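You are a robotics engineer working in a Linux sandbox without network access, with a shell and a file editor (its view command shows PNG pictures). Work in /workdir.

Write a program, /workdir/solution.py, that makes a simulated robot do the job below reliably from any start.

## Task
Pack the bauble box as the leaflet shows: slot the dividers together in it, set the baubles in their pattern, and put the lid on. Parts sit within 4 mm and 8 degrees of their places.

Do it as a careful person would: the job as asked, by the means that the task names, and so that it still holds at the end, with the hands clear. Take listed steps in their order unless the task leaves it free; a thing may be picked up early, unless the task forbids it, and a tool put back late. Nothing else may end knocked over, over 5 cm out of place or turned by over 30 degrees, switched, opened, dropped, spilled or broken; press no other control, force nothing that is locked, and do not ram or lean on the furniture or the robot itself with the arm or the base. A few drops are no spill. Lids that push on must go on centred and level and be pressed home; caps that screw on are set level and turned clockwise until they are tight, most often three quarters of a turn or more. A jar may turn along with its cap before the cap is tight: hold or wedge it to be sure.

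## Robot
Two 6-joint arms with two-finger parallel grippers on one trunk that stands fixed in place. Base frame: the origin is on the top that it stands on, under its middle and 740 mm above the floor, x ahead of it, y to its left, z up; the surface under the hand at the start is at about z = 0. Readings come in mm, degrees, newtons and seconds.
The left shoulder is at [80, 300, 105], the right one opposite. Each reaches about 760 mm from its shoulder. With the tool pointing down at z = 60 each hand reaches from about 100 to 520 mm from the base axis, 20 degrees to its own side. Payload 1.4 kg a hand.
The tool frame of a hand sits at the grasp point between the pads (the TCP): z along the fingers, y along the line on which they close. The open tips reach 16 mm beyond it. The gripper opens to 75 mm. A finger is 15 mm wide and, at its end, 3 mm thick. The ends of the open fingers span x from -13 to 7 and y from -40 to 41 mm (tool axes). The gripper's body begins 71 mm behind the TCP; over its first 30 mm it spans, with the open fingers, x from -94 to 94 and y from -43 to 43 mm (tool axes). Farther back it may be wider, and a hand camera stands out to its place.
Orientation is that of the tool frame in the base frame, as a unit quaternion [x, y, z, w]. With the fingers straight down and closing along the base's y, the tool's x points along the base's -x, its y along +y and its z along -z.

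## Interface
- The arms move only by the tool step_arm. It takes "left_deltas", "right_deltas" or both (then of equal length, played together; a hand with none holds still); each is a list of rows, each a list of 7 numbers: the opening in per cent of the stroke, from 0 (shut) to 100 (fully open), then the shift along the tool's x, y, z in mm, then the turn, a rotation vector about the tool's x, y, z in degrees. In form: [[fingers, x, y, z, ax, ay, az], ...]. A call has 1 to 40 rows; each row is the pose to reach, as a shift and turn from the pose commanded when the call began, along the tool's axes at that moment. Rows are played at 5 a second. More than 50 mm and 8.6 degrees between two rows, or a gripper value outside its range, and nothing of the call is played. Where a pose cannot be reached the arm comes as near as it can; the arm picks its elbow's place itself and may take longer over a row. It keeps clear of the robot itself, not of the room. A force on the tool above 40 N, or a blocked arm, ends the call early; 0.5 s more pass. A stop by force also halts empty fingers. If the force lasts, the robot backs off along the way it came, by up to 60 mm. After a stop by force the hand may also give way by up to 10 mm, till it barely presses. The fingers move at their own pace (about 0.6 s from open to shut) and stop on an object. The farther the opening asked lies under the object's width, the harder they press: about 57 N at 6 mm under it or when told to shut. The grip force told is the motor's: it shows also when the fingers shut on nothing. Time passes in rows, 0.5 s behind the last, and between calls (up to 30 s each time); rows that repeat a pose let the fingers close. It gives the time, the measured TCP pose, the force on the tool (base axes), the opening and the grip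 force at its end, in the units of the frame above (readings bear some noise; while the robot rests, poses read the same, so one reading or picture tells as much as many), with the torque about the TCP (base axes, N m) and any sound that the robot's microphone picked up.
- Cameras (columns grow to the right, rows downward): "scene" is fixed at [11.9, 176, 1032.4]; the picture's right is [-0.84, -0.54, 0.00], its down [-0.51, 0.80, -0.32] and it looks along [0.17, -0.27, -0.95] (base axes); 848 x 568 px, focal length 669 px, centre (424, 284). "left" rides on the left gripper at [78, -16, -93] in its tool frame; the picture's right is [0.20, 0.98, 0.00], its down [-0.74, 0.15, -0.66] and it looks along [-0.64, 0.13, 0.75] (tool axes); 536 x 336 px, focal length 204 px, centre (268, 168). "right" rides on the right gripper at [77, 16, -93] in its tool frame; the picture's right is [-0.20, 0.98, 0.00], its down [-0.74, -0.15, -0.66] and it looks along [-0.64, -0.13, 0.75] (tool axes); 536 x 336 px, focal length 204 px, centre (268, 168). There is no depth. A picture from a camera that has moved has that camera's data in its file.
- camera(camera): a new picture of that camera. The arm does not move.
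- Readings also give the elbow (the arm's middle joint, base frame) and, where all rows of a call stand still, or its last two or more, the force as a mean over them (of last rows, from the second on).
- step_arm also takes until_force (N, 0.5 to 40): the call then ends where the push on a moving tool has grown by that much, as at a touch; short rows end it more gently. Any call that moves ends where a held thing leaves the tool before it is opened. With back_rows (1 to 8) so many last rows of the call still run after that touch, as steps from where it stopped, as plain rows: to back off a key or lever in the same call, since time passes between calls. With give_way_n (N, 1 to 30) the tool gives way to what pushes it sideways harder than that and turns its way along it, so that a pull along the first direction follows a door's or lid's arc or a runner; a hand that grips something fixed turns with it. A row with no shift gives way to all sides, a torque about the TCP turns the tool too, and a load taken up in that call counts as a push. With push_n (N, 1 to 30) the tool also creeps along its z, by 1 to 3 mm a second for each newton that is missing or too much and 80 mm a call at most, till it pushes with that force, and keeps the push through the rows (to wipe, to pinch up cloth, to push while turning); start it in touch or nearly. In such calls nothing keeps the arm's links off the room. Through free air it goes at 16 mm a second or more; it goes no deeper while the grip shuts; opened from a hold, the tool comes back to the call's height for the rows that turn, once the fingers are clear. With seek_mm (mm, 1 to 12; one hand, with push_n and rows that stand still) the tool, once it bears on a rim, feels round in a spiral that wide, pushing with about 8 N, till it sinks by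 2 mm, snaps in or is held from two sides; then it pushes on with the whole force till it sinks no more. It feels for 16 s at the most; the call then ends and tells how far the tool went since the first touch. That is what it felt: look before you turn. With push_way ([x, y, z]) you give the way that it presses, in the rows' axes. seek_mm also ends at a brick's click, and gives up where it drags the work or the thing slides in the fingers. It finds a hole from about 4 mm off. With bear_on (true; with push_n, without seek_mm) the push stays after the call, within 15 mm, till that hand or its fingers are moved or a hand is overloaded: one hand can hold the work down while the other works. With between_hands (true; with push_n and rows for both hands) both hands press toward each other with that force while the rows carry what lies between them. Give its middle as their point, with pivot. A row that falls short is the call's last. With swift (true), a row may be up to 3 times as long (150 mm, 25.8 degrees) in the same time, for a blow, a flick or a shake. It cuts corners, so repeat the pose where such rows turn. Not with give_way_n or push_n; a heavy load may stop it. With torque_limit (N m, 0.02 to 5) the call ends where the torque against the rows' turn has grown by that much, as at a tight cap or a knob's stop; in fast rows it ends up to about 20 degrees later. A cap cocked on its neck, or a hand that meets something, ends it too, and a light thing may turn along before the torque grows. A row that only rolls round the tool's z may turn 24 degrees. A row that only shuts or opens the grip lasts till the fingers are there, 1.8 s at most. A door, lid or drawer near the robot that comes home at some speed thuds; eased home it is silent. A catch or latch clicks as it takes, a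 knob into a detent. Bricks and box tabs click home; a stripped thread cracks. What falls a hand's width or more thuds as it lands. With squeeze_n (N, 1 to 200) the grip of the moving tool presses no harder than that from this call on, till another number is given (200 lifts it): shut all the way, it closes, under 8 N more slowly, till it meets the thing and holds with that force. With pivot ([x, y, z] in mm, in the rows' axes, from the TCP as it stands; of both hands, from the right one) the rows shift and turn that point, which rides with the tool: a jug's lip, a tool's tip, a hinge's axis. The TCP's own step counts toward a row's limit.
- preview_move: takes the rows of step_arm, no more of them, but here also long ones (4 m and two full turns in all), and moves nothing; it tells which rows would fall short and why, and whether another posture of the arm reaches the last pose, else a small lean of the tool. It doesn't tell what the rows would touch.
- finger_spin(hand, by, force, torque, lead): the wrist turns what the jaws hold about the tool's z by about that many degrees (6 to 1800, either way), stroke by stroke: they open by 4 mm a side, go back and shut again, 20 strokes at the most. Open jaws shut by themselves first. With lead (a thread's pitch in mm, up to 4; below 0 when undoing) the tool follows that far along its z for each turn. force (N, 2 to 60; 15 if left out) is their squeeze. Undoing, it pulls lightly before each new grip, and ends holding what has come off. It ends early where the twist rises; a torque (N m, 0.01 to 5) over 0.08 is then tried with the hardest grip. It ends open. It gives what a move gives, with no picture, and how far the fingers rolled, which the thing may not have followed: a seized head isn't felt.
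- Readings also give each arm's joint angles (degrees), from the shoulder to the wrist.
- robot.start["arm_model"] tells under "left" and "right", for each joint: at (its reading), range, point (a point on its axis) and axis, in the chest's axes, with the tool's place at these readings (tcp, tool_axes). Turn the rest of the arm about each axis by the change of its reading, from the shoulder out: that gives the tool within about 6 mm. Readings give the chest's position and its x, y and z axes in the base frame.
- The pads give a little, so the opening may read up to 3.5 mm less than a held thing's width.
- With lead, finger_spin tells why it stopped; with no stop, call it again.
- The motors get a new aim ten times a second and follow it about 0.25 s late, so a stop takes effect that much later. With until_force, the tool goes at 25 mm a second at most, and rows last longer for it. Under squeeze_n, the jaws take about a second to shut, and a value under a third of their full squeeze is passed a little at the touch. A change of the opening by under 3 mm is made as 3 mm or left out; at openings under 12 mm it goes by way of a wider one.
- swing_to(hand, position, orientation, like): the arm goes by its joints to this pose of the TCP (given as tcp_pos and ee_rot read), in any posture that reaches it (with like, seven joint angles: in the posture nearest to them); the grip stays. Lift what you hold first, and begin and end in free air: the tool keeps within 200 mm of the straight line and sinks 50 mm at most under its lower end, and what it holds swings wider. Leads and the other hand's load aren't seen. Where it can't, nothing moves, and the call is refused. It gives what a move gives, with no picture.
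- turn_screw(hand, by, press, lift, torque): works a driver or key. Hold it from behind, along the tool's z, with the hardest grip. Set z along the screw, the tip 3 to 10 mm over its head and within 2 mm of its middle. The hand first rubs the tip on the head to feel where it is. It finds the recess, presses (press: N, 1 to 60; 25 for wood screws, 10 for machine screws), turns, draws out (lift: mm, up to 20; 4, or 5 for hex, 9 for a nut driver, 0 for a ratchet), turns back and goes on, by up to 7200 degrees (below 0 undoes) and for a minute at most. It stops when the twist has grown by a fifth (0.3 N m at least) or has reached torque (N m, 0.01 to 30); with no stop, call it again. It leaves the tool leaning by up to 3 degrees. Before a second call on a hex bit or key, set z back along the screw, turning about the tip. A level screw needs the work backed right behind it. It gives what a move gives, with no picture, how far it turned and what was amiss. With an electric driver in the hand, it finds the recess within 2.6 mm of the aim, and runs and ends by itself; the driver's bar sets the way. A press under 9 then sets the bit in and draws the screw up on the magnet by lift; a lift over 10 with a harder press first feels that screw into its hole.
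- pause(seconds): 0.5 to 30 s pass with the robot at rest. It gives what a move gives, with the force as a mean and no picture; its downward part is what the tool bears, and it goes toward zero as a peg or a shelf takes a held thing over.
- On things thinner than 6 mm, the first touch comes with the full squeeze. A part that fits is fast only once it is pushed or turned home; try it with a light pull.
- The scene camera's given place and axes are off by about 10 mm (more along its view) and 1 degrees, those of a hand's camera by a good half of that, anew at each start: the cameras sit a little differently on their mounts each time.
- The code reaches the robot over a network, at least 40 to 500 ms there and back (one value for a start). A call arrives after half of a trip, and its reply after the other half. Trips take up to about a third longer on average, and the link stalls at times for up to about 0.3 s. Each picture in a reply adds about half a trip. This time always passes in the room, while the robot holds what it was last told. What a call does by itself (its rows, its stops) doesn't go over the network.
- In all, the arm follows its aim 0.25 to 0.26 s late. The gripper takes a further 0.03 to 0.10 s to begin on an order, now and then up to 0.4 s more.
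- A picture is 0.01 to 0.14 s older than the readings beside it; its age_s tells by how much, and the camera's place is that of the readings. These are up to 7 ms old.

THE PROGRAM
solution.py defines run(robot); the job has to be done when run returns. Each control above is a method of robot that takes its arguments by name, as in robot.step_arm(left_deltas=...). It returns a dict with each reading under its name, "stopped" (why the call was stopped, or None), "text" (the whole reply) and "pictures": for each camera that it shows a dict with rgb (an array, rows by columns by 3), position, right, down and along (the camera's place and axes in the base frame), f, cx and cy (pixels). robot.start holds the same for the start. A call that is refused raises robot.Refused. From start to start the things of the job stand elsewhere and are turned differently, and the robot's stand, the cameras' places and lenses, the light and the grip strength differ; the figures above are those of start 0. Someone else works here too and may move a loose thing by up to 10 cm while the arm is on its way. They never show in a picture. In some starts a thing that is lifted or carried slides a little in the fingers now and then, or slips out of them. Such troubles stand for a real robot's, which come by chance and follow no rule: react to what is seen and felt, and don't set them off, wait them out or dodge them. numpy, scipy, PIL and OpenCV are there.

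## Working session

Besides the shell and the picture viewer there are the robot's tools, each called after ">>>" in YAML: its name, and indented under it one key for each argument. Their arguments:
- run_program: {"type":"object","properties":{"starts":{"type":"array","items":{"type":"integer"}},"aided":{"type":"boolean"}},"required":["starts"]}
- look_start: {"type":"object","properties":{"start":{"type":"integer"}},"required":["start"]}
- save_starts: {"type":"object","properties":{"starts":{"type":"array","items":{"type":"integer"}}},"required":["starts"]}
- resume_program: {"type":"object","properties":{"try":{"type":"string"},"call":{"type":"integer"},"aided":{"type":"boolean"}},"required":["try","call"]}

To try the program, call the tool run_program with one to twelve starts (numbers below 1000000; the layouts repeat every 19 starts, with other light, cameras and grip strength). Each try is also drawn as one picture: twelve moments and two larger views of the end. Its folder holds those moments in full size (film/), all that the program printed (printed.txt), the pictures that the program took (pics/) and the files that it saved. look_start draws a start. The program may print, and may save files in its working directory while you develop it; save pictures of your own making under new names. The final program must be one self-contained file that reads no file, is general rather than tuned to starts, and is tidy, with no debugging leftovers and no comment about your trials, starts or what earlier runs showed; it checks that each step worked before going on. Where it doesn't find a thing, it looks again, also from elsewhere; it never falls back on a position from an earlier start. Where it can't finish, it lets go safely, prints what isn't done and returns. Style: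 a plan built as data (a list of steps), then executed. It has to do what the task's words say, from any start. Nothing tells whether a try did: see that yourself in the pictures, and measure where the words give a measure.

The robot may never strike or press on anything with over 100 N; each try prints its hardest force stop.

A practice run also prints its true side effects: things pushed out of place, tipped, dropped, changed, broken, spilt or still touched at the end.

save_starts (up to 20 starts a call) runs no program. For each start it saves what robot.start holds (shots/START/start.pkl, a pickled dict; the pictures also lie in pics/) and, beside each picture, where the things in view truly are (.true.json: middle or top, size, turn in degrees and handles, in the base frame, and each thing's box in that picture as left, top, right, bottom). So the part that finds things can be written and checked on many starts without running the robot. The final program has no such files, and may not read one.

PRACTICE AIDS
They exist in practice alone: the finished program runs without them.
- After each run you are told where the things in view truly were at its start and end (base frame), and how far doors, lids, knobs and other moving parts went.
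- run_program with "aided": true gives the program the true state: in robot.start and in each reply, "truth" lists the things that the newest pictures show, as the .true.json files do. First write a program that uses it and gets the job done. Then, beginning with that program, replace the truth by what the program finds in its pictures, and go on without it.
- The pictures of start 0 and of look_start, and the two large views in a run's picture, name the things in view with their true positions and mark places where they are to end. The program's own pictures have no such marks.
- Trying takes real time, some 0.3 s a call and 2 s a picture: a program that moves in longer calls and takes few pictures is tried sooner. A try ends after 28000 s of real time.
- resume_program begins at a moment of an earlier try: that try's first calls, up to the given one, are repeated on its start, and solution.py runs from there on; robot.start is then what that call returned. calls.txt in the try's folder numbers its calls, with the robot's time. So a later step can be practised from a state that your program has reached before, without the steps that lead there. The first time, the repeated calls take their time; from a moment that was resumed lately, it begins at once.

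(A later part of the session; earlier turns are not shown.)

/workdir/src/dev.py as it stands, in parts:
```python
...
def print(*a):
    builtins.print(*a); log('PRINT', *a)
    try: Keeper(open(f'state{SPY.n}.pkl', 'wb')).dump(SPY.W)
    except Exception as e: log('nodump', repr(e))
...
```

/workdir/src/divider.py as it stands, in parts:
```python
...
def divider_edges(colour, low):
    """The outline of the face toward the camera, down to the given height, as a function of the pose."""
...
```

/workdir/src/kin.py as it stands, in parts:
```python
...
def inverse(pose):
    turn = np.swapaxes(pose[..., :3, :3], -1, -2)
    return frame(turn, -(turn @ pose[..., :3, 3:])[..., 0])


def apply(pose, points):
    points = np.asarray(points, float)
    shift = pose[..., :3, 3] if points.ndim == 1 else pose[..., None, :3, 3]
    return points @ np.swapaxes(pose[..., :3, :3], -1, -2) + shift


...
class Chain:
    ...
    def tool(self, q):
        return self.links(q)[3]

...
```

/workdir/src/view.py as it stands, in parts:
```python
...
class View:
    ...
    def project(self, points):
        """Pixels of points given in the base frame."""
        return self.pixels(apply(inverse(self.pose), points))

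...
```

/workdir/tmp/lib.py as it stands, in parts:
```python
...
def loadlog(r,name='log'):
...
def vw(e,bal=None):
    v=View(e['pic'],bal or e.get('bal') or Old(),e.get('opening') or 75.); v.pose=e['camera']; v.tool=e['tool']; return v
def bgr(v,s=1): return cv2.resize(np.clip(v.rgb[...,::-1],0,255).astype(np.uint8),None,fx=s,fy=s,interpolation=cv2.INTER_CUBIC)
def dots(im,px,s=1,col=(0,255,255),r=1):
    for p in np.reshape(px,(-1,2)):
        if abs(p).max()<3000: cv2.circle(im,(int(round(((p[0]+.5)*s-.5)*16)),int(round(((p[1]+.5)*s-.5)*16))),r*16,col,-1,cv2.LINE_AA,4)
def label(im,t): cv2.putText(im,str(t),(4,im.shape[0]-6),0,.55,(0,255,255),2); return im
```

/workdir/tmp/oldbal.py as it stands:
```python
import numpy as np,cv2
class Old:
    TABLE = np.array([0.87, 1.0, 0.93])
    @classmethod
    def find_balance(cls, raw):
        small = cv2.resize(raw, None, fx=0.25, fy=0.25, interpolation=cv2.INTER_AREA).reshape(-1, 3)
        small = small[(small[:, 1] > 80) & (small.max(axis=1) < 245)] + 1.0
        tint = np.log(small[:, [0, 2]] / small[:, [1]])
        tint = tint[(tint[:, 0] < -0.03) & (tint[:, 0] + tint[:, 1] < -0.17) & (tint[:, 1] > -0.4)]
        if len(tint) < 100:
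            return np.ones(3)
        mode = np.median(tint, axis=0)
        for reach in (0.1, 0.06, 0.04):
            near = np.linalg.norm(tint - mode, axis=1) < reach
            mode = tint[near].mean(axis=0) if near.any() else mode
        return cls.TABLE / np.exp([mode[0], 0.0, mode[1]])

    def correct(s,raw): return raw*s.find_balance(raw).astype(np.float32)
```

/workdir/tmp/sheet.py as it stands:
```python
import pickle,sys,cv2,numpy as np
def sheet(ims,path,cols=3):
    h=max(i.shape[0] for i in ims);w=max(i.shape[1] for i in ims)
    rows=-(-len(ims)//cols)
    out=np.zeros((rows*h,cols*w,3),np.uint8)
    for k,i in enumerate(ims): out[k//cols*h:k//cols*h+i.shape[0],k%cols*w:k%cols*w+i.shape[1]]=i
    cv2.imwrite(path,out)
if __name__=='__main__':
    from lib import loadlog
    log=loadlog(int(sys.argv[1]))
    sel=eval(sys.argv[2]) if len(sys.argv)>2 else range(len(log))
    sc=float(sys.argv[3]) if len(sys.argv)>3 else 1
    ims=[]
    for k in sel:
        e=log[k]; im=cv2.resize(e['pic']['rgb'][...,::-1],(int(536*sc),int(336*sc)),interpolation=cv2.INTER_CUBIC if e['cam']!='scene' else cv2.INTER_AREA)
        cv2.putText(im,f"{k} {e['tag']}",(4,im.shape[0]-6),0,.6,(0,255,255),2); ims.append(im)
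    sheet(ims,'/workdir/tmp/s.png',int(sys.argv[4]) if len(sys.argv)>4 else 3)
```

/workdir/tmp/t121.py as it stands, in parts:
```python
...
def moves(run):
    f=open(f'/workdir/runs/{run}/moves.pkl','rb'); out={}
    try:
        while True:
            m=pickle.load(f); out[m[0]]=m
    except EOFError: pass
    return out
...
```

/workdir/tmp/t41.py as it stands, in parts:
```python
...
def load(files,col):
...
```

```bash
cd /workdir; for r in 027_start40 027_start42 043_start107; do echo == $r; grep -B9 -A7 "slide_home False" runs/$r/dev.txt | cut -c1-180; done; grep -h "held open" runs/0[234]*/dev.txt | grep "fit " | awk '{print ($NF=="None")}' | sort | uniq -c; grep -l "fit None" runs/0[234]*/dev.txt | xargs grep -c "fit None"
```

```text
== 027_start40
 125.7 #60 p18      down [-0.1 -0.1  0.9]
 127.1 #62 p19     held open 1.7 [-9.1 -0.  40.7] | est-true [-1.5 -1.7  0. ] tilt 0/0 dyaw 0.7 fit [ 0.9 -1.9 -0.2  3.5  0.6  1.2]
 129.8 #63 p19   pick None left the red divider cost 6 rel 5 open 1.7 [-27.6  41.9  52.1  82.3  94.9  62. ]
 132.7 #65 p20     held open 1.7 [-12.4   0.   39.8] | est-true [0.6 0.2 1.5] tilt 2/1 dyaw 0.4 fit [ 0.5  0.  -0.   0.   0.5  0. ]
 132.7 #65 p20   over True [ 18.5  -1.5 109.8  73.6  94.4 101.9]
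 138.2 #70 p20       line slide_home z 85 miss [-0.6 -1.8  5.1] [0.1 0.4 0.4] F [-0.3, 1.1, 7.3]
 140.9 #71 p20       line wiggle z 85 miss [-0.5 -2.3  5.1] [0.2 0.6 0.7] F [1.4, 1.3, 4.4]
 143.6 #72 p20       line wiggle z 85 miss [-0.5 -2.   5.2] [0.3 0.6 0.2] F [1.5, 0.0, 4.0]
 147.2 #73 p20       line wiggle z 85 miss [ 0.3 -3.1  5. ] [0.4 0.9 0.1] F [2.1, 0.9, 5.1]
 147.2 #73 p20   slide_home False
 150.2 #76 p21     held open 1.7 [-12.4   0.   39.8] | est-true [-0.6 -0.3  1.7] tilt 1/2 dyaw -0.5 fit [ 0.5 -0.5 -0.1  0.2  0.4  0.7]
 150.2 #76 p21   over True [ 18.   -2.1 111.5  72.3  93.2 101.5]
 160.1 #83 p21       line slide_home z 43 miss [0.1 0.1 4.3] [-0.  -0.1  0.1] F [0.3, -1.2, 7.4]
 162.9 #85 p21       press [300.3 184.   46.6] after [300.3 183.8  47.2]
 162.9 #85 p21   slide_home True
 162.9 #86 p22     held open 1.7 [-12.4   0.   39.8] | est-true [-0.1  1.3  2.1] tilt 0/2 dyaw -0.4 fit None
 162.9 #86 p22     stays True
== 027_start42
 248.7 #123 p31   slide_home True
 248.7 #124 p32     held open 1.5 [23.9  0.  25.9] | est-true [ 1.3  1.6 -0.6] tilt 1/1 dyaw -0.5 fit None
 248.7 #124 p32     stays False
 253.5 #127 p33     held open 1.5 [23.9  0.  25.9] | est-true [ 1.2  1.  -0.7] tilt 0/1 dyaw -0.5 fit [-0.2 -0.4 -0.2  1.5 -0.6  1.4]
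 253.5 #127 p33   over True [ 29.6 -12.1 125.8  43.  121.1  49.4]
 257.1 #129 p33       line slide_home z 82 miss [0.1 0.2 4.2] [0.  0.2 0.2] F [0.5, 0.7, 7.9]
 259.9 #130 p33       line wiggle z 82 miss [0.3 0.2 5.1] [ 0.4 -0.1 -0.1] F [1.6, -1.5, 4.5]
 262.7 #131 p33       line wiggle z 82 miss [0.5 0.  5. ] [ 0.3 -0.3 -0.1] F [2.1, -1.9, 3.9]
 266.5 #132 p33       line wiggle z 82 miss [ 1.1 -1.   4.3] [ 0.5 -0.   0.2] F [3.0, 0.1, 2.9]
 266.5 #132 p33   slide_home False
 269.8 #135 p34     held open 1.5 [24.8  0.  21.7] | est-true [-1.1 -0.4  2.3] tilt 3/2 dyaw -0.3 fit [ 0.2 -0.   0.   0.  -0.4  0. ]
 269.8 #135 p34   over True [ 30.1 -12.5 125.6  43.8 121.7  50. ]
 285.9 #146 p34       press [329.4 216.1  38.6] after [330.  215.8  39. ]
 285.9 #146 p34   slide_home True
 293.0 #150 p35   sits True [326.4 216.1   3.1] SLOT| est-true [0.3 0.9 0. ] tilt 0/0 dyaw 1.0
 293.0 #150 p35 STEP green divider in the second notches None
 296.4 #152 p36     refit True [142.7  12.3  18. ] | est-true [-1.3  2.3  0. ] tilt 0/0 raw 2 ev 1.97 1.00 0.90 0.79
== 043_start107
  81.1 #34 p11      down [-1.1 -0.6 -1.5]
  82.5 #36 p12     held open 1.6 [-10.   -0.   38.7] | est-true [-0.   0.1  0. ] tilt 0/0 dyaw 0.1 fit [ 0.2 -0.3 -0.  -0.7  0.2  1.1]
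  85.2 #37 p12   pick None left the red divider cost 2 rel 5 open 1.6 [-13.3  21.1  84.6  74.6  95.2  76.8]
  90.2 #39 p13     held open 1.6 [-10.   -0.   38.7] | est-true [ 1.4 -1.  -0.1] tilt 0/0 dyaw -0.4 fit [ 0.5 -1.  -0.1 -0.1  0.4  1.5]
  90.2 #39 p13   over True [ 35.7   6.3 102.7  67.3  88.3 -15.6]
  96.3 #44 p13       line slide_home z 84 miss [-1.6  1.3  6. ] [-0.1  0.2  0.1] F [0.9, 0.1, 7.0]
  99.0 #45 p13       line wiggle z 84 miss [-2.   1.3  6.5] [-0.1 -0.1  0. ] F [2.3, -2.2, 7.0]
 101.7 #46 p13       line wiggle z 84 miss [-1.9  1.2  6.1] [ 0.   0.3 -0.1] F [2.5, -2.4, 5.3]
 105.5 #47 p13       line wiggle z 84 miss [-2.2  1.3  6.2] [-0.3  0.3  0.1] F [3.5, -2.4, 5.9]
 105.5 #47 p13   slide_home False
 108.6 #50 p14     held open 1.6 [-10.   -0.   38.7] | est-true [ 1.2 -0.  -0.2] tilt 0/0 dyaw 0.4 fit [ 0.5 -0.9 -0.1 -0.2  0.4  1.6]
 108.6 #50 p14   over True [ 35.9   6.  102.9  66.9  88.6 -15.6]
 120.9 #58 p14       press [282.9 144.7  41.7] after [283.2 144.6  42.2]
 120.9 #58 p14   slide_home True
 120.9 #59 p15     held open 1.6 [-10.   -0.   38.7] | est-true [ 1.5 -0.8  0.4] tilt 0/0 dyaw -0.4 fit None
 120.9 #59 p15     stays True
 128.6 #64 p16   sits True [290.3 135.2   3.8] SLOT| est-true [0.3 0.8 0. ] tilt 0/0 dyaw 0.0
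    564 0
    225 1
runs/020_start5/dev.txt:1
runs/021_start3/dev.txt:1
runs/021_start5/dev.txt:1
runs/021_start6/dev.txt:3
runs/022_start19/dev.txt:4
runs/022_start20/dev.txt:5
runs/022_start25/dev.txt:4
runs/022_start27/dev.txt:5
runs/022_start29/dev.txt:6
runs/022_start31/dev.txt:5
runs/022_start32/dev.txt:4
runs/022_start34/dev.txt:4
runs/022_start35/dev.txt:4
runs/022_start36/dev.txt:4
runs/022_start37/dev.txt:5
runs/027_start38/dev.txt:4
runs/027_start39/dev.txt:6
runs/027_start40/dev.txt:5
runs/027_start41/dev.txt:5
runs/027_start42/dev.txt:4
runs/027_start43/dev.txt:4
runs/027_start44/dev.txt:4
runs/027_start45/dev.txt:4
runs/027_start46/dev.txt:5
runs/027_start47/dev.txt:5
runs/027_start48/dev.txt:4
runs/027_start49/dev.txt:2
runs/029_start50/dev.txt:4
runs/029_start51/dev.txt:5
runs/029_start52/dev.txt:4
runs/029_start53/dev.txt:4
runs/029_start54/dev.txt:5
runs/029_start55/dev.txt:4
runs/029_start56/dev.txt:4
runs/029_start61/dev.txt:4
runs/029_start63/dev.txt:6
runs/029_start64/dev.txt:4
runs/029_start73/dev.txt:4
runs/035_start1011/dev.txt:4
runs/035_start1018/dev.txt:3
runs/035_start1022/dev.txt:6
runs/035_start1026/dev.txt:4
runs/035_start1028/dev.txt:6
runs/035_start1031/dev.txt:4
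runs/035_start1037/dev.txt:4
runs/035_start1047/dev.txt:4
runs/035_start1051/dev.txt:7
runs/035_start1082/dev.txt:4
runs/035_start1096/dev.txt:4
runs/035_start68/dev.txt:4
runs/043_start101/dev.txt:4
runs/043_start102/dev.txt:4
runs/043_start103/dev.txt:6
runs/043_start104/dev.txt:6
runs/043_start105/dev.txt:4
runs/043_start106/dev.txt:4
runs/043_start107/dev.txt:5
runs/043_start108/dev.txt:5
runs/043_start109/dev.txt:25
runs/043_start110/dev.txt:4
runs/043_start111/dev.txt:4
```

```bash
cd /workdir; cat src/rel.py src/plan.py src/solids.py; cat tmp/ed.py; head -3 runs/043_start100/calls.txt; sed -n 30,60p runs/043_start100/calls.txt | cut -c1-100
```

```text
import json, pickle, numpy as np
from scipy.spatial.transform import Rotation
def run(robot):
    V = json.load(open('/workdir/tmp/variant.json'))
    f = open(f"/workdir/runs/{V['try']}/moves.pkl", 'rb'); M = {}
    try:
        while True:
            m = pickle.load(f); M[m[0]] = m
    except EOFError: pass
    c = V['call']; side = 'left' if 'left_deltas' in M[c + 1][3] else 'right'; key = side + '_deltas'
    p0 = np.array(robot.start[side + '_tcp_pos']); up = Rotation.from_quat(robot.start[side + '_ee_rot']).as_matrix()[2]
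    def show(tag):
        r = robot.camera(camera=side)
        T = [t for t in r['truth'] if 'bauble' in t['name'] and 'box' not in t['name']]
        t = min(T, key=lambda t: np.linalg.norm(np.array(t['centre'][:2]) - p0[:2]))
        print(tag, t['name'], t['centre'], t['tilt'])
    def step(rows, **k):
        r = robot.step_arm(**{key: rows}, **k); print('   tcp', np.round(np.array(r[side + '_tcp_pos']) - p0, 1), r[side + '_force'], r[side + '_opening'], r[side + '_grasp_force'])
    for item in V['do']:
        if item == 'look': show('look')
        elif item == 'ease': step([[0] + M[c + 1][3][key][0][1:]])
        elif isinstance(item, int): step(M[c + item][3][key])
        elif isinstance(item, float): step([[0, *(item * up), 0, 0, 0]])
        elif isinstance(item, dict): step(item.pop('rows'), **item)
        else: step(item)


# Choosing postures.

ALL_BELOW = 64.0


def viewpoints(arm, target, solids, distances, rays, leans=(-20, 0, 20)):
    """Joint angles from which the camera has the target in view, with the way and the distance that it looks."""
    bearing = bearing_of(target - arm.chain.base)
    turn, pitch, lean, distance, ray = grid(range(-120, 121, 20), range(-20, 41, 10), leans, distances, rays)
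    axes = hand_turn(bearing + turn, pitch, lean)
    sight = np.c_[-np.sin(np.radians(ray)), 0 * ray, np.cos(np.radians(ray))]
    reach = arm.mount[:3, 3] + distance[:, None] * sight
    q = arm.chain.solve(frame(axes, target - (axes @ reach[..., None])[..., 0]))
    sight = (axes @ sight[..., None])[..., 0]
    keep = (arm.margin(q) > 3.0) & (q[:, 1] > -40.0) & (angle_between(sight, -UP) < 62.0)
    if keep.any():
        keep[keep] = arm.clearance(q[keep], solids) > 8.0
    return q[keep], sight[keep], distance[keep]


def travel(start, q):
    """About how many seconds the way between joint angles takes."""
    turns = np.abs(q - start)
    return np.maximum((turns / Arm.JOINT_PACE).max(axis=-1), (turns[..., 0] + turns[..., 5]) / 10) / 5


def effort(arm, poses, lifts, solids, opening):
    """The cost of working at each tool pose, coming down on it from so far above; infinite where that can't be done."""
    flat, lifts = poses.reshape(-1, 4, 4), np.broadcast_to(lifts, poses.shape[:-2]).ravel()
    q = np.array([arm.chain.solve(arm.above(flat, share * lifts)) for share in (0.0, 0.12, 0.25, 0.6, 1.0)])
    margin, cost = arm.margin(q).min(axis=0), np.full(len(flat), np.inf)
    keep = (margin > 1.5) & (flat[:, 2, 2] < -0.5) & (np.abs(flat[:, 2, 1]) < 0.5)
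    if keep.any():
        gap = arm.clearance(q[::2, keep], solids, opening, loaded=False).min(axis=0)
        strain = np.abs(q[0, keep, 4] - 90) / 15 + np.abs(q[0, keep, 5]) / 60 + 8 * ramp(-q[0, keep, 2], -70, -28) ** 2
        strain += 3 * ramp(np.linalg.norm((flat[keep, :3, 3] - arm.chain.base)[:, :2], axis=1), 400, 560)
        cost[keep] = np.where(gap > 0.0, 8 * ramp(-margin[keep], -10, 0) ** 2 + 20 * ramp(-gap, -7, 0) ** 2 + strain
                              + 12 * np.abs(flat[keep, 2, 1]), np.inf)
    return cost.reshape(poses.shape[:-2])


# Shapes to keep clear of.


class Solids:
    """Blocks with rounded edges, each a pose, half sizes and a radius, to keep clear of."""

    def __init__(self, items):
        poses, halves, radii = zip(*items)
        self.back, self.halves, self.radii = inverse(np.array(poses)), np.array(halves, float), np.array(radii, float)

    def gaps(self, points):
        """Distance from each point to the nearest solid."""
        flat = np.reshape(points, (-1, 3)).astype(np.float32)
        least = np.full(len(flat), np.inf, np.float32)
        low, high = flat.min(axis=0), flat.max(axis=0)
        for back, half, radius in zip(self.back, self.halves, self.radii):
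            middle = np.maximum(np.abs(apply(back, (low + high) / 2)) - half, 0.0)
            if np.linalg.norm(middle) - radius > np.linalg.norm(high - low) / 2 + 110.0:
                continue
            x, y, z = np.abs(np.float32(back[:3, :3]) @ flat.T + np.float32(back[:3, 3:])) - np.float32(half)[:, None]
            outside = np.sqrt(np.maximum(x, 0) ** 2 + np.maximum(y, 0) ** 2 + np.maximum(z, 0) ** 2)
            least = np.minimum(least, outside + np.minimum(np.maximum(np.maximum(x, y), z), 0) - np.float32(radius))
        return least.reshape(np.shape(points)[:-1])


def ball(centre, radius):
    return frame(None, centre), (0, 0, 0), radius


def rod(a, b, radius):
    a, b = np.asarray(a, float), np.asarray(b, float)
    return frame(turn_onto(b - a), (a + b) / 2), (0, 0, np.linalg.norm(b - a) / 2), radius


def block(pose, half, height):
    """A block that stands on the origin of its pose."""
    return pose @ frame(None, [0, 0, height / 2]), (half[0], half[1], height / 2), 0.0


def hand_balls(opening, sign):
    """Balls (x, y, z, radius) in the tool frame that cover the hand: its body, then its fingers."""
    body = [[x, y, -80, 16] for x in (-80, -42, -5) for y in (-50, -17, 17, 50)]
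    body += [[-44, 0, -118, 36], [-44, 0, -166, 44], [82, 18 * sign, -119, 28], [42, 8 * sign, -125, 18]]
    plate = [[4, 14, 2], [-2.5, 14, 2], [5, 7, 2], [-7.5, 7, 2], [5, -1, 2.5], [-13, -1, 2.5],
             [4, -10, 4], [-19, -10, 4], [4, -20, 5], [-27, -19, 5], [0, -32, 8], [-37, -28, 8],
             [-2, -52, 12], [-35, -50, 12], [-66, -50, 12]]
    fingers = [[x, side * (opening / 2 + radius - 0.5), z, radius] for x, z, radius in plate for side in (-1, 1)]
    return np.array(body + fingers, float)
def sub(p,*pairs):
    p='/workdir/src/'+p; s=open(p).read()
    for a,b in zip(pairs[::2],pairs[1::2]):
        assert s.count(a)==1,(p,a,s.count(a))
        s=s.replace(a,b)
    open(p,'w').write(s)
1 1.0 s swing_to
2 1.8 s swing_to
3 4.1 s step_arm
30 73.7 s camera
31 78.1 s step_arm
32 78.2 s camera
33 80.4 s step_arm
34 81.8 s step_arm
35 82.7 s step_arm
36 82.8 s camera
37 85.2 s step_arm
38 87.5 s step_arm
39 87.6 s camera
40 88.8 s step_arm
41 90.2 s step_arm
42 92.9 s step_arm
43 95.5 s step_arm
44 99.0 s step_arm
45 100.2 s step_arm
46 101.5 s step_arm
47 101.6 s camera
48 102.8 s step_arm
49 103.7 s step_arm
50 104.5 s step_arm
51 106.2 s step_arm
52 107.8 s step_arm
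53 109.8 s step_arm
54 112.9 s step_arm
55 115.8 s step_arm
56 119.6 s step_arm
57 121.5 s step_arm
58 122.9 s step_arm
59 123.0 s camera
60 125.9 s step_arm
```

```bash
cd /workdir/tmp; cat > t102.py <<'E'
from lib import *
L=loadlog(4300); ims=[]
for k in (12,13,14,15):
    e=L[k]; v=vw(e); S=5
    im=bgr(v,S)
    P=v.tool@e['held'][1]
    pts=[]
    for ed in divider_edges('red',0.0)(inverse(v.pose)@P):
        pts+=list(np.linspace(ed.a,ed.b,12))
    dots(im,v.project(apply(P,np.array(pts))),S,r=1)
    ims.append(label(im[0:200*S,220*S:310*S].copy(),k))
sheet(ims,'s.png',4)
E
python3 t102.py
```

```text
(no output)
```

View /workdir/tmp/s.png

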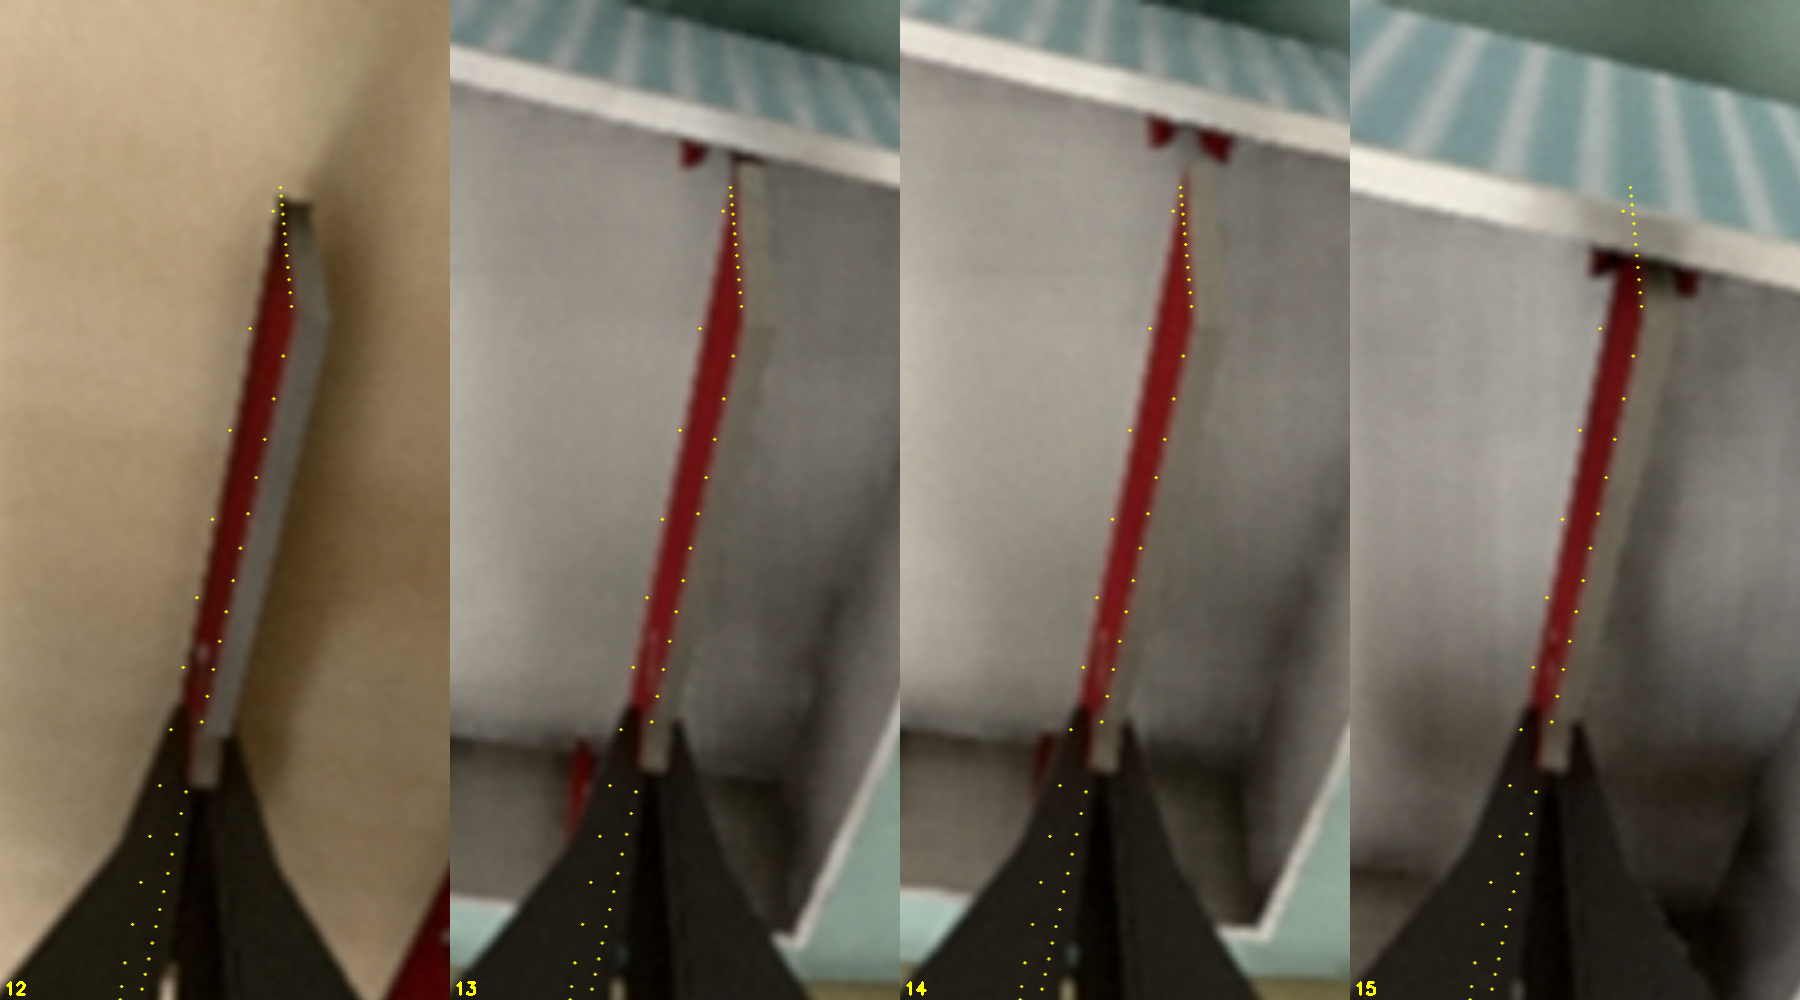

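```bash
cd /workdir/tmp; cat > t103.py <<'E'
from lib import *
import re
rows=[]
for d in sorted(glob.glob('/workdir/runs/0[234]*_start*')):
    if not os.path.exists(d+'/moves.pkl'): continue
    M=[]; f=open(d+'/moves.pkl','rb')
    try:
        while True: M.append(pickle.load(f))
    except Exception: pass
    for side in ('left','right'):
        seq=[]
        for n,name,tag,kw,r in M+[(0,'','',{}, {side+'_opening':75,side+'_grasp_force':0})]:
            o=r.get(side+'_opening')
            if o is None: continue
            if 0.6<o<6 and r[side+'_grasp_force']>25 : seq.append((n,tag,o,r[side+'_grasp_force']))
            elif seq:
                pre=[]
                for s in seq:
                    if 'slide_home' in s[1] or 'wiggle' in s[1]: break
                    pre.append(s)
                if len(pre)>=3: rows.append((d[14:],pre,seq))
                seq=[]
print(len(rows))
ch=np.array([r[1][-1][2]-r[1][1][2] for r in rows]).round(1)
print(collections.Counter(ch))
print(collections.Counter(np.array([r[1][0][2]-r[1][1][2] for r in rows]).round(1)))
print(collections.Counter(np.array([r[2][-1][2]-r[1][1][2] for r in rows]).round(1)))
for r,c in zip(rows,ch):
    if abs(c)>0.15: print(r[0],[(s[0],s[2],s[3]) for s in r[1]])
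for r in rows[:5]: print(r[0],[(s[2],s[3]) for s in r[2]])
E
python3 t103.py
```

```text
256
Counter({np.float64(0.0): 250, np.float64(-0.3): 3, np.float64(-0.4): 3})
Counter({np.float64(0.0): 252, np.float64(0.3): 3, np.float64(0.1): 1})
Counter({np.float64(0.0): 248, np.float64(-0.3): 3, np.float64(-0.4): 3, np.float64(-0.2): 2})
027_start46 [(45, 1.8, 50.0), (46, 1.8, 49.7), (48, 1.8, 49.8), (49, 1.5, 50.2), (50, 1.5, 49.8)]
029_start53 [(50, 1.9, 52.3), (51, 1.9, 52.2), (53, 1.9, 52.0), (54, 1.5, 52.2)]
029_start63 [(63, 1.7, 55.9), (65, 1.7, 56.0), (66, 1.4, 55.8)]
035_start1028 [(37, 1.8, 54.5), (38, 1.8, 55.2), (40, 1.4, 54.8), (41, 1.4, 55.1)]
035_start1028 [(66, 1.8, 55.6), (67, 1.8, 55.1), (69, 1.4, 55.6), (70, 1.4, 54.8)]
043_start100 [(35, 1.7, 57.0), (37, 1.7, 57.1), (38, 1.4, 56.8)]
020_start5 [(1.5, 57.1), (1.5, 56.6), (1.5, 57.1), (1.5, 57.1), (1.5, 57.7), (1.5, 57.1), (1.5, 56.5), (1.5, 57.4), (1.5, 56.9), (1.5, 56.9), (1.5, 57.2), (1.5, 57.4), (1.5, 56.9)]
021_start3 [(1.4, 59.0), (1.4, 59.2), (1.4, 59.2), (1.4, 59.1), (1.4, 58.9), (1.4, 58.6), (1.4, 58.6), (1.4, 59.5), (1.4, 59.3), (1.4, 59.0), (1.4, 58.9)]
021_start3 [(1.4, 58.6), (1.4, 59.0), (1.4, 59.2), (1.4, 59.0), (1.4, 59.2), (1.4, 58.7), (1.4, 58.8), (1.4, 58.6), (1.4, 59.3), (1.4, 58.9), (1.4, 59.1), (1.4, 58.9)]
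021_start3 [(1.4, 58.5), (1.4, 58.8), (1.4, 58.8), (1.4, 59.2), (1.4, 59.1), (1.4, 59.1), (1.4, 59.3), (1.4, 59.4), (1.4, 59.2), (1.4, 57.9), (1.4, 58.9), (1.4, 59.1)]
021_start3 [(1.4, 58.9), (1.4, 59.0), (1.4, 58.8), (1.4, 58.9), (1.4, 59.0), (1.4, 58.8), (1.4, 58.9), (1.4, 59.0), (1.4, 59.2), (1.4, 59.3), (1.4, 58.4)]
```

```bash
cd /workdir; for x in "027_start46 44 62" "029_start53 49 66" "029_start63 62 78" "035_start1028 36 82"; do set -- $x; echo == $1; awk -v a=$2 -v b=$3 '{n=substr($2,2)+0; if(n>=a&&n<=b)print}' runs/$1/dev.txt | grep -E "held|slide_home|press|sits" | cut -c1-170; done; grep -h "held open" runs/0[234]*/dev.txt | grep "fit " | grep -E "tilt [0-2]/[3-9] " | cut -c1-150 | head
```

```text
== 027_start46
 107.7 #47 p16     held open 1.8 [-11.2  -0.   39.4] | est-true [ 0.1 -1.8 -0. ] tilt 0/0 dyaw -0.1 fit [ 0.6 -0.4 -0.3  1.5  0.5  1.6]
 116.4 #51 p17     held open 1.5 [-11.2  -0.   39.4] | est-true [ 0.  -0.1  3. ] tilt 0/2 dyaw 0.1 fit [ 0.6  0.6 -0.2  0.5  0.4  0.7]
 125.5 #58 p17       line slide_home z 43 miss [-0.8  0.2  4.9] [ 0.  -0.1 -0.1] F [-0.1, 1.3, 4.6]
 128.2 #60 p17       press [373.1 154.5  47.4] after [373.5 154.7  48.5]
 128.2 #60 p17   slide_home True
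 128.2 #61 p18     held open 1.5 [-11.2  -0.   39.4] | est-true [0.  0.5 3.2] tilt 0/2 dyaw 0.3 fit None
== 029_start53
 117.5 #52 p19     held open 1.9 [-8.7  0.  40.4] | est-true [-0.4  1.1  0. ] tilt 0/0 dyaw -0.6 fit [-1.7  3.1 -0.4 -2.9 -1.1  2.7]
 124.1 #55 p20     held open 1.5 [-8.7  0.  40.4] | est-true [1.  1.  3.6] tilt 0/3 dyaw -0.2 fit [-0.7 -1.  -0.1  0.9 -0.3 -0. ]
 130.8 #60 p20       line slide_home z 53 miss [-0.1 -0.3  7.2] [ 0.3 -0.2  0. ] F [1.7, -2.3, 8.1]
 140.1 #64 p20       line slide_home z 43 miss [ 2.  -2.2  5.4] [ 0.1 -0.5  0.2] F [1.8, -2.3, 7.1]
 142.7 #66 p20       press [362.6 107.6  48.3] after [362.8 107.   49.3]
 142.7 #66 p20   slide_home True
== 029_start63
 131.1 #64 p18     held open 1.7 [-7.5 -0.  37.9] | est-true [-0.1 -1.1  0. ] tilt 0/0 dyaw -0.2 fit None
 136.9 #67 p19     held open 1.4 [-7.5 -0.  37.9] | est-true [ 1.  -1.   2.1] tilt 0/2 dyaw 0.7 fit [ 0.7 -0.9 -0.2  0.8  0.4  0.3]
 146.8 #73 p19       line slide_home z 39 miss [0.6 0.4 3.9] [ 0.2 -0.2 -0.1] F [2.2, -1.2, 7.1]
 149.8 #75 p19       press [282.2 173.8  43.1] after [282.2 173.7  43.4]
 149.8 #75 p19   slide_home True
 149.8 #76 p20     held open 1.4 [-7.5 -0.  37.9] | est-true [ 1.7 -0.5  2.4] tilt 0/1 dyaw 0.8 fit None
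== 035_start1028
  94.0 #39 p14     held open 1.8 [-9.1 -0.  40.5] | est-true [-0.8 -0.7  0. ] tilt 0/0 dyaw 0.0 fit None
  99.2 #42 p15     held open 1.4 [-9.1 -0.  40.5] | est-true [ 0.6 -0.7 -0.2] tilt 0/1 dyaw 0.0 fit [ 0.7 -1.7 -0.1  2.1  0.5  1.4]
 113.5 #53 p15       press [347.1 183.5  44. ] after [347.2 183.1  44.3]
 113.5 #53 p15   slide_home True
 113.5 #54 p16     held open 1.4 [-9.1 -0.  40.5] | est-true [ 0.6 -1.2  0.7] tilt 0/0 dyaw 0.2 fit None
 120.0 #58 p17   sits True [348.3 195.5   2.6] SLOT| est-true [ 0.3 -0.9  0. ] tilt 0/0 dyaw 0.0
 134.3 #68 p20     held open 1.8 [-8.9 -0.  40.1] | est-true [-0.7  0.1  0. ] tilt 0/0 dyaw 0.8 fit None
 139.8 #71 p21     held open 1.4 [-8.9 -0.  40.1] | est-true [ 0.4 -0.7  0.3] tilt 0/1 dyaw 0.3 fit [ 0.9 -1.8 -0.2  1.2  0.6  1.3]
 151.6 #79 p21       press [300.1 189.2  43.4] after [300.2 188.8  43.9]
 151.6 #79 p21   slide_home True
 151.6 #80 p22     held open 1.4 [-8.9 -0.  40.1] | est-true [1.5 0.3 0.9] tilt 1/1 dyaw 0.5 fit None
 124.1 #55 p20     held open 1.5 [-8.7  0.  40.4] | est-true [1.  1.  3.6] tilt 0/3 dyaw -0.2 fit [-0.7 -1.  -0.1  0.9 -0.3 -0. ]
  87.5 #39 p14     held open 1.4 [-8.7  0.  39.5] | est-true [-0.2 -1.1  5.1] tilt 0/4 dyaw -0.4 fit [-0.6  0.3 -0.1 -0.2 -0.3  0.3]
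 101.5 #47 p15     held open 1.4 [-8.7  0.  39.5] | est-true [-0.5 -0.9  4. ] tilt 0/4 dyaw -0.6 fit [-0.6  0.2 -0.1 -0.2 -0.3  0.3]
 122.9 #59 p16     held open 1.4 [-8.7  0.  39.5] | est-true [ 0.6 -0.7  4.8] tilt 0/4 dyaw -0.2 fit [-0.7  0.4 -0.1 -0.4 -0.4  0.3]
 147.2 #74 p23     held open 1.4 [-8.7  0.  39.5] | est-true [-0.4 -1.1  4.6] tilt 0/4 dyaw -0.3 fit [-0.7  0.2 -0.1 -0.2 -0.4  0.2]
 149.2 #76 p24     held open 1.4 [-8.7  0.  39.5] | est-true [-0.4 -0.9  5.1] tilt 0/4 dyaw -0.1 fit [-0.7  0.1 -0.1 -0.1 -0.4  0.2]
 151.2 #78 p25     held open 1.4 [-8.7  0.  39.5] | est-true [-0.1 -0.8  4.7] tilt 0/4 dyaw 0.0 fit [-0.7 -0.  -0.1  0.1 -0.4  0.3]
 153.2 #80 p26     held open 1.4 [-8.7  0.  39.5] | est-true [-1.  -1.2  5. ] tilt 0/4 dyaw -0.2 fit [-0.7  0.1 -0.1  0.  -0.4  0.3]
 155.2 #82 p27     held open 1.4 [-8.7  0.  39.5] | est-true [0.2 0.4 5. ] tilt 0/4 dyaw -0.1 fit [-0.6 -0.  -0.1  0.1 -0.4  0.3]
 159.2 #86 p28     held open 1.4 [-8.7  0.  39.5] | est-true [-1.2 -0.9  5. ] tilt 0/3 dyaw 0.1 fit [-0.6  0.1 -0.1  0.1 -0.4  0.3]
```

```bash
cd /workdir; awk '{n=substr($2,2)+0; if(n>=215&&n<=335)print}' runs/043_start109/dev.txt | grep -vE "wiggle z 8|slide_home z 8|over True" | cut -c1-170; ls runs/043_start109/ | head -30; cd tmp; python3 sheet.py 4309 "[37,38,39,40,45,46,47,48,53]" 1.0 3
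```

```text
 415.4 #217 p37   slide_home False
 419.6 #220 p38     held open 1.5 [-9.4  0.  39.5] | est-true [ -1.2 -49.2  -1.5] tilt 0/1 dyaw -0.1 fit None
 431.0 #229 p38       press [471.7 400.5  43.6] after [472.1 400.4  44.4]
 431.0 #229 p38   slide_home True
 435.3 #232 p38   put_down None
 435.3 #232 p38 STEP red divider in the first guides EXC
 435.3 #232 p38 PRINT red divider in the first guides: it doesn't go in
 439.1 #234 p38   recover None
 441.4 #236 p39     refit True [471.8 413.8   6. ] | est-true [ -2.2 -49.2   0. ] tilt 0/0 dyaw -0.0 
 441.4 #236 p39   inspect the red divider True [471.8 413.8   6. ] | est-true [ -2.2 -49.2   0. ] tilt 0/0 dyaw -0.0
 447.0 #238 p40     refit False [471.8 413.8   6. ] | est-true [ -2.2 -49.2   0. ] tilt 0/0 dyaw -0.0 
 449.4 #239 p40       line come_down z 59 miss [-1.3 -1.5 -5.2] [-0.6  0.2  0.4] F [4.0, 0.4, 0.1]
 453.1 #242 p40      down [-0.8  0.1 -0.3]
 454.0 #244 p41     held open 1.5 [-8.8 -0.  39.7] | est-true [ -1.7 -49.2   0. ] tilt 0/0 dyaw -0.2 fit None
 456.7 #245 p41   pick None left the red divider cost 4 rel 5 open 1.5 [-17.8  36.6  60.9  81.6  95.1  69.9]
 459.6 #247 p42     held open 1.5 [-8.8 -0.  39.7] | est-true [-41.5 -25.1   0.5] tilt 0/0 dyaw -0.2 fit None
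 474.8 #255 p42   slide_home False
 477.9 #258 p43     held open 1.5 [-8.8 -0.  39.7] | est-true [-42.2 -24.9   0.4] tilt 0/0 dyaw -0.2 fit None
 490.0 #263 p43   slide_home False
 493.1 #266 p44     held open 1.5 [-8.8 -0.  39.7] | est-true [-41.4 -24.8   0.1] tilt 1/1 dyaw -0.5 fit None
 505.2 #271 p44   slide_home False
 508.2 #274 p45     held open 1.5 [-8.8 -0.  39.7] | est-true [-41.5 -25.2   0.5] tilt 0/0 dyaw -0.2 fit None
 521.3 #280 p45   slide_home False
 525.5 #283 p46     held open 1.5 [-8.8 -0.  39.7] | est-true [ -1.  -49.2  -1.1] tilt 0/1 dyaw -0.0 fit None
 527.8 #284 p46       line slide_home z 61 miss [-1.5 -0.6 -4.5] [-0.7  0.2  0.2] F [0.7, -0.1, -0.2]
 533.6 #289 p46       line slide_home z 48 miss [1.7 0.4 6.6] [ 0.8 -0.3 -0. ] F [5.0, 2.5, 5.5]
 536.3 #290 p46       line wiggle z 48 miss [1.6 0.3 6.9] [ 0.9 -0.3 -0.2] F [3.8, 0.7, 4.1]
 539.0 #291 p46       line wiggle z 48 miss [ 1.6 -0.3  7. ] [ 0.8 -0.1  0. ] F [7.5, 1.2, 4.2]
 541.9 #292 p46       line wiggle z 48 miss [ 1.6 -1.1  6.7] [1.  0.2 0.2] F [5.1, 1.0, 5.0]
 541.9 #292 p46   slide_home False
 546.6 #295 p46   put_down None
 546.6 #295 p46 STEP red divider in the first guides EXC
 546.6 #295 p46 PRINT red divider in the first guides: it doesn't go in
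 550.4 #297 p46   recover None
 552.8 #299 p47   inspect the red divider False [474.  412.5  15.6] | est-true [ 20.7 -50.4  18.6] tilt 1/90 dyaw 0.7
 556.2 #301 p48     refit True [427.  463.4   6. ] | est-true [ 1.  -1.6  0. ] tilt 0/0 dyaw -0.1 
 556.2 #301 p48   inspect the red divider True [427.  463.4   6. ] | est-true [ 1.  -1.6  0. ] tilt 0/0 dyaw -0.1
 561.0 #303 p49     refit False [427.  463.4   6. ] | est-true [ 1.  -1.6  0. ] tilt 0/0 dyaw -0.1 
 565.9 #306 p49      down [ 0.2 -0.3  0.3]
 566.8 #308 p50     held open 1.5 [-9.4 -0.  40.6] | est-true [ 0.7 -1.6  0. ] tilt 0/0 dyaw -0.2 fit [ 0.   0.1  0.  -0.   0.1  0.8]
 569.5 #309 p50   pick None left the red divider cost 3 rel 5 open 1.5 [-26.3  30.3  70.7  77.7  95.1  61.5]
 572.5 #311 p51     held open 1.5 [-9.4 -0.  40.6] | est-true [-0.4 -0.1  0.5] tilt 0/1 dyaw -0.4 fit [ 0.2 -1.1 -0.   1.2  0.3  1.3]
 583.2 #318 p51       press [274.8 181.3  43.9] after [275.  181.2  44.3]
 583.2 #318 p51   slide_home True
 583.2 #319 p52     held open 1.5 [-9.4 -0.  40.6] | est-true [ 0.1 -0.1  0.7] tilt 0/0 dyaw 0.0 fit None
 583.2 #319 p52     stays True
 591.3 #324 p53   sits True [285.6 186.9   3. ] SLOT| est-true [ 0.1 -1.1  0. ] tilt 0/0 dyaw 0.0
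 591.3 #324 p53 STEP red divider in the first guides None
 594.1 #326 p54     box not seen
 600.8 #329 p55     box not seen
 608.5 #332 p56     box [277.8 205.    1. ] yaw 31.1 tilt 0.6 lanes 1.7 ([274.0, 207.0, 27.0], 31.0)
 615.3 #334 p57     box not seen
calls.txt
dev.txt
film
film.png
log.pkl
moves.pkl
pics
printed.txt
solution.py
state102.pkl
state166.pkl
state232.pkl
state295.pkl
state379.pkl
state405.pkl
state437.pkl
state457.pkl
state475.pkl
state491.pkl
state510.pkl
state529.pkl
state531.pkl
```

View /workdir/tmp/s.png

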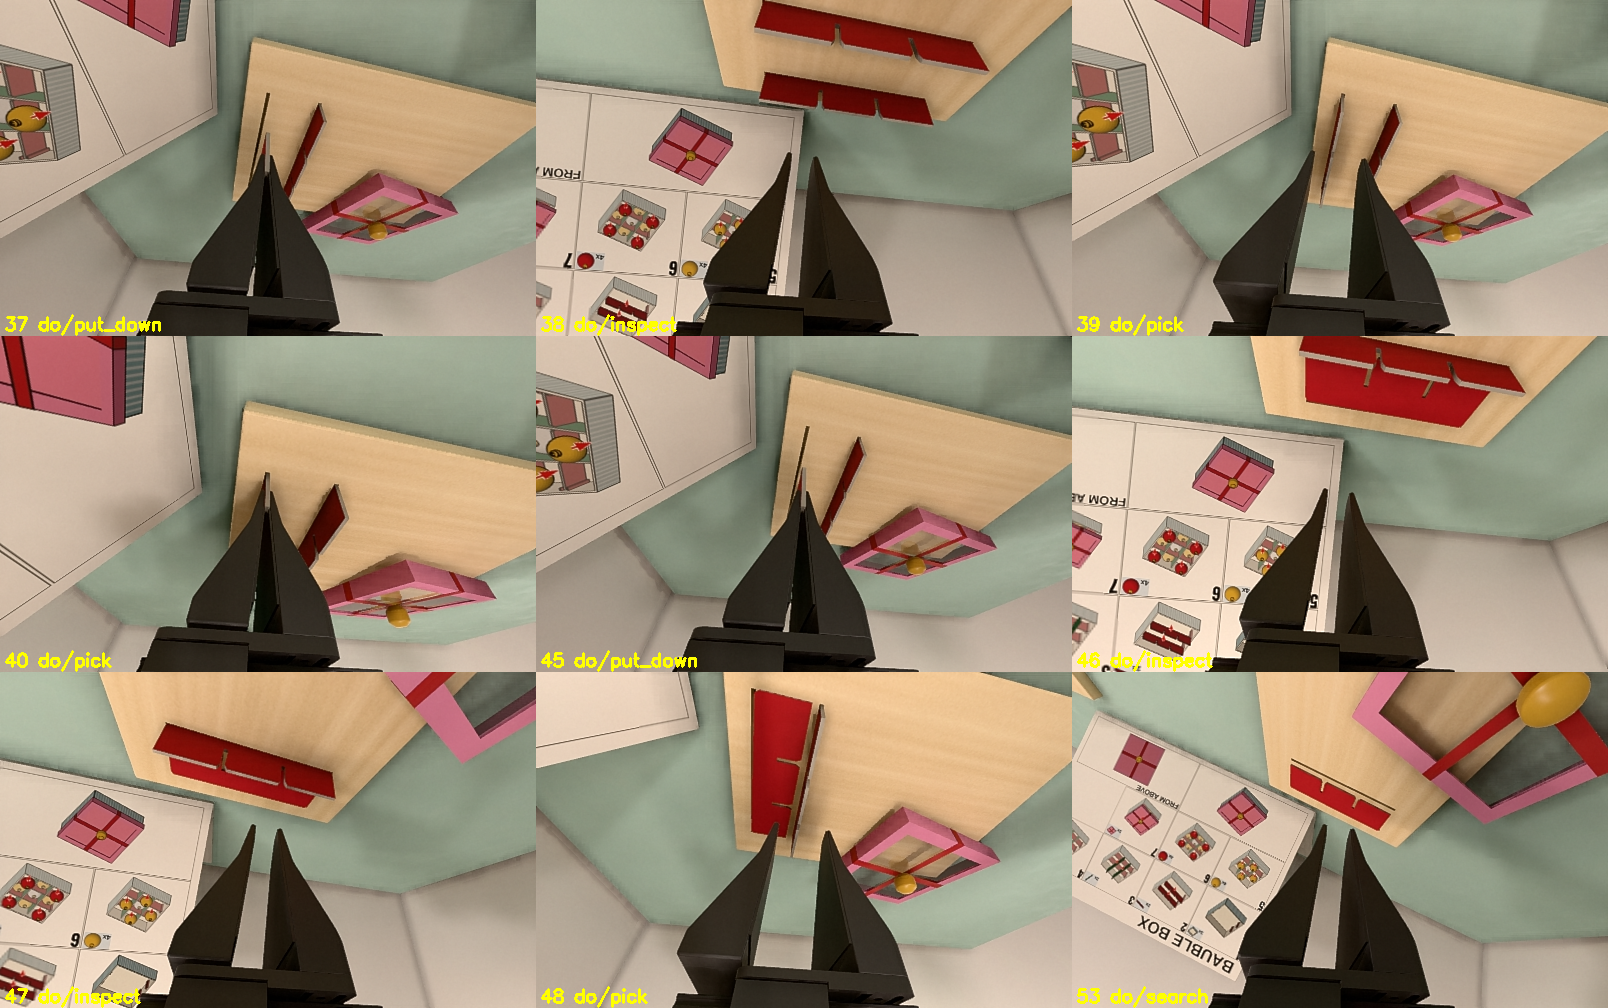

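```bash
cd /workdir/tmp; cat > t104.py <<'E'
from lib import *
import re
for d in sorted(glob.glob('/workdir/runs/0[234]*_start*')):
    if not os.path.exists(d+'/moves.pkl') or d.endswith('109'): continue
    M=[]; f=open(d+'/moves.pkl','rb')
    try:
        while True: M.append(pickle.load(f))
    except Exception: pass
    k=0
    while k<len(M):
        n,name,tag,kw,r=M[k]
        if 'wiggle' in tag:
            side='left' if 'left_deltas' in kw else 'right'
            j=k
            while j<len(M) and 'wiggle' in M[j][2]: j+=1
            o=r[side+'_opening']
            print(d[14:],n,'lid' if o>10 else 'div','wiggles',j-k,'z',[M[i][4][side+'_tcp_pos'][2] for i in range(k-1,j)],'next',M[j][2][-12:])
            k=j
        else: k+=1
E
python3 t104.py
```

```text
021_start6 101 div wiggles 2 z [51.3, 50.8, 50.3] next e_home/press
021_start6 113 div wiggles 2 z [50.9, 50.9, 50.5] next e_home/press
021_start6 126 div wiggles 1 z [50.7, 50.5] next e_home/press
021_start6 138 div wiggles 1 z [50.7, 50.3] next e_home/press
021_start7 95 div wiggles 1 z [97.7, 88.5] next o/slide_home
022_start20 134 div wiggles 1 z [62.9, 53.6] next o/slide_home
022_start20 146 div wiggles 1 z [57.7, 54.6] next o/slide_home
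022_start35 97 div wiggles 2 z [68.9, 69.0, 59.0] next o/slide_home
027_start40 71 div wiggles 3 z [89.8, 89.8, 89.9, 89.7] next do
027_start42 116 div wiggles 3 z [88.5, 88.9, 88.9, 83.6] next o/slide_home
027_start42 130 div wiggles 3 z [87.0, 87.9, 87.8, 87.1] next do
027_start43 50 div wiggles 2 z [84.8, 85.0, 71.5] next o/slide_home
029_start51 151 div wiggles 1 z [83.7, 79.8] next o/slide_home
029_start53 61 div wiggles 3 z [61.6, 60.4, 59.9, 55.8] next o/slide_home
035_start1022 134 div wiggles 1 z [75.6, 61.9] next o/slide_home
043_start100 42 div wiggles 3 z [92.0, 92.0, 92.1, 92.1] next do
043_start100 54 div wiggles 3 z [66.2, 64.8, 64.4, 63.6] next do
043_start100 110 div wiggles 3 z [85.1, 85.1, 85.2, 85.2] next ver/put_down
043_start107 45 div wiggles 3 z [89.3, 89.8, 89.5, 89.5] next do
043_start111 98 div wiggles 1 z [95.6, 88.2] next o/slide_home
```

```bash
cd /workdir
python3 - <<'E'
import re
s=open('/workdir/src/rel.py').read()
a=s.index("        T = [t for t"); b=s.index("    def step")
s=s[:a]+"""        for word in V.get('show', ['bauble']):
            T = [t for t in r['truth'] if word in t['name'] and ('box' in word or 'box' not in t['name'])]
            if T:
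                t = min(T, key=lambda t: np.linalg.norm(np.array(t['centre'][:2]) - p0[:2]))
                print(tag, t['name'], t['centre'], t['tilt'])
"""+s[b:]
open('/workdir/src/rel.py','w').write(s)
E
cat > tmp/variant.json <<'E'
{"try":"043_start100","call":56,"show":["red divider","bauble box"],"do":["look",{"rows":[[0,0,0,0,0,0,0],[0,0,0,0,0,0,0],[0,0,0,0,0,0,0]],"squeeze_n":10},"look",{"rows":[[0,0,0,0,0,0,0],[0,0,0,0,0,0,0],[0,0,0,0,0,0,0]],"squeeze_n":5},"look",{"rows":[[0,0,0,0,0,0,0],[0,0,0,0,0,0,0],[0,0,0,0,0,0,0]],"squeeze_n":3},"look",{"rows":[[0,0,0,0,0,0,0],[0,0,0,0,0,0,0],[0,0,0,0,0,0,0]],"squeeze_n":200},"look",-5.0,"look",-5.0,"look",-5.0,"look"]}
E
cp src/rel.py solution.py
```

```text
(no output)
```

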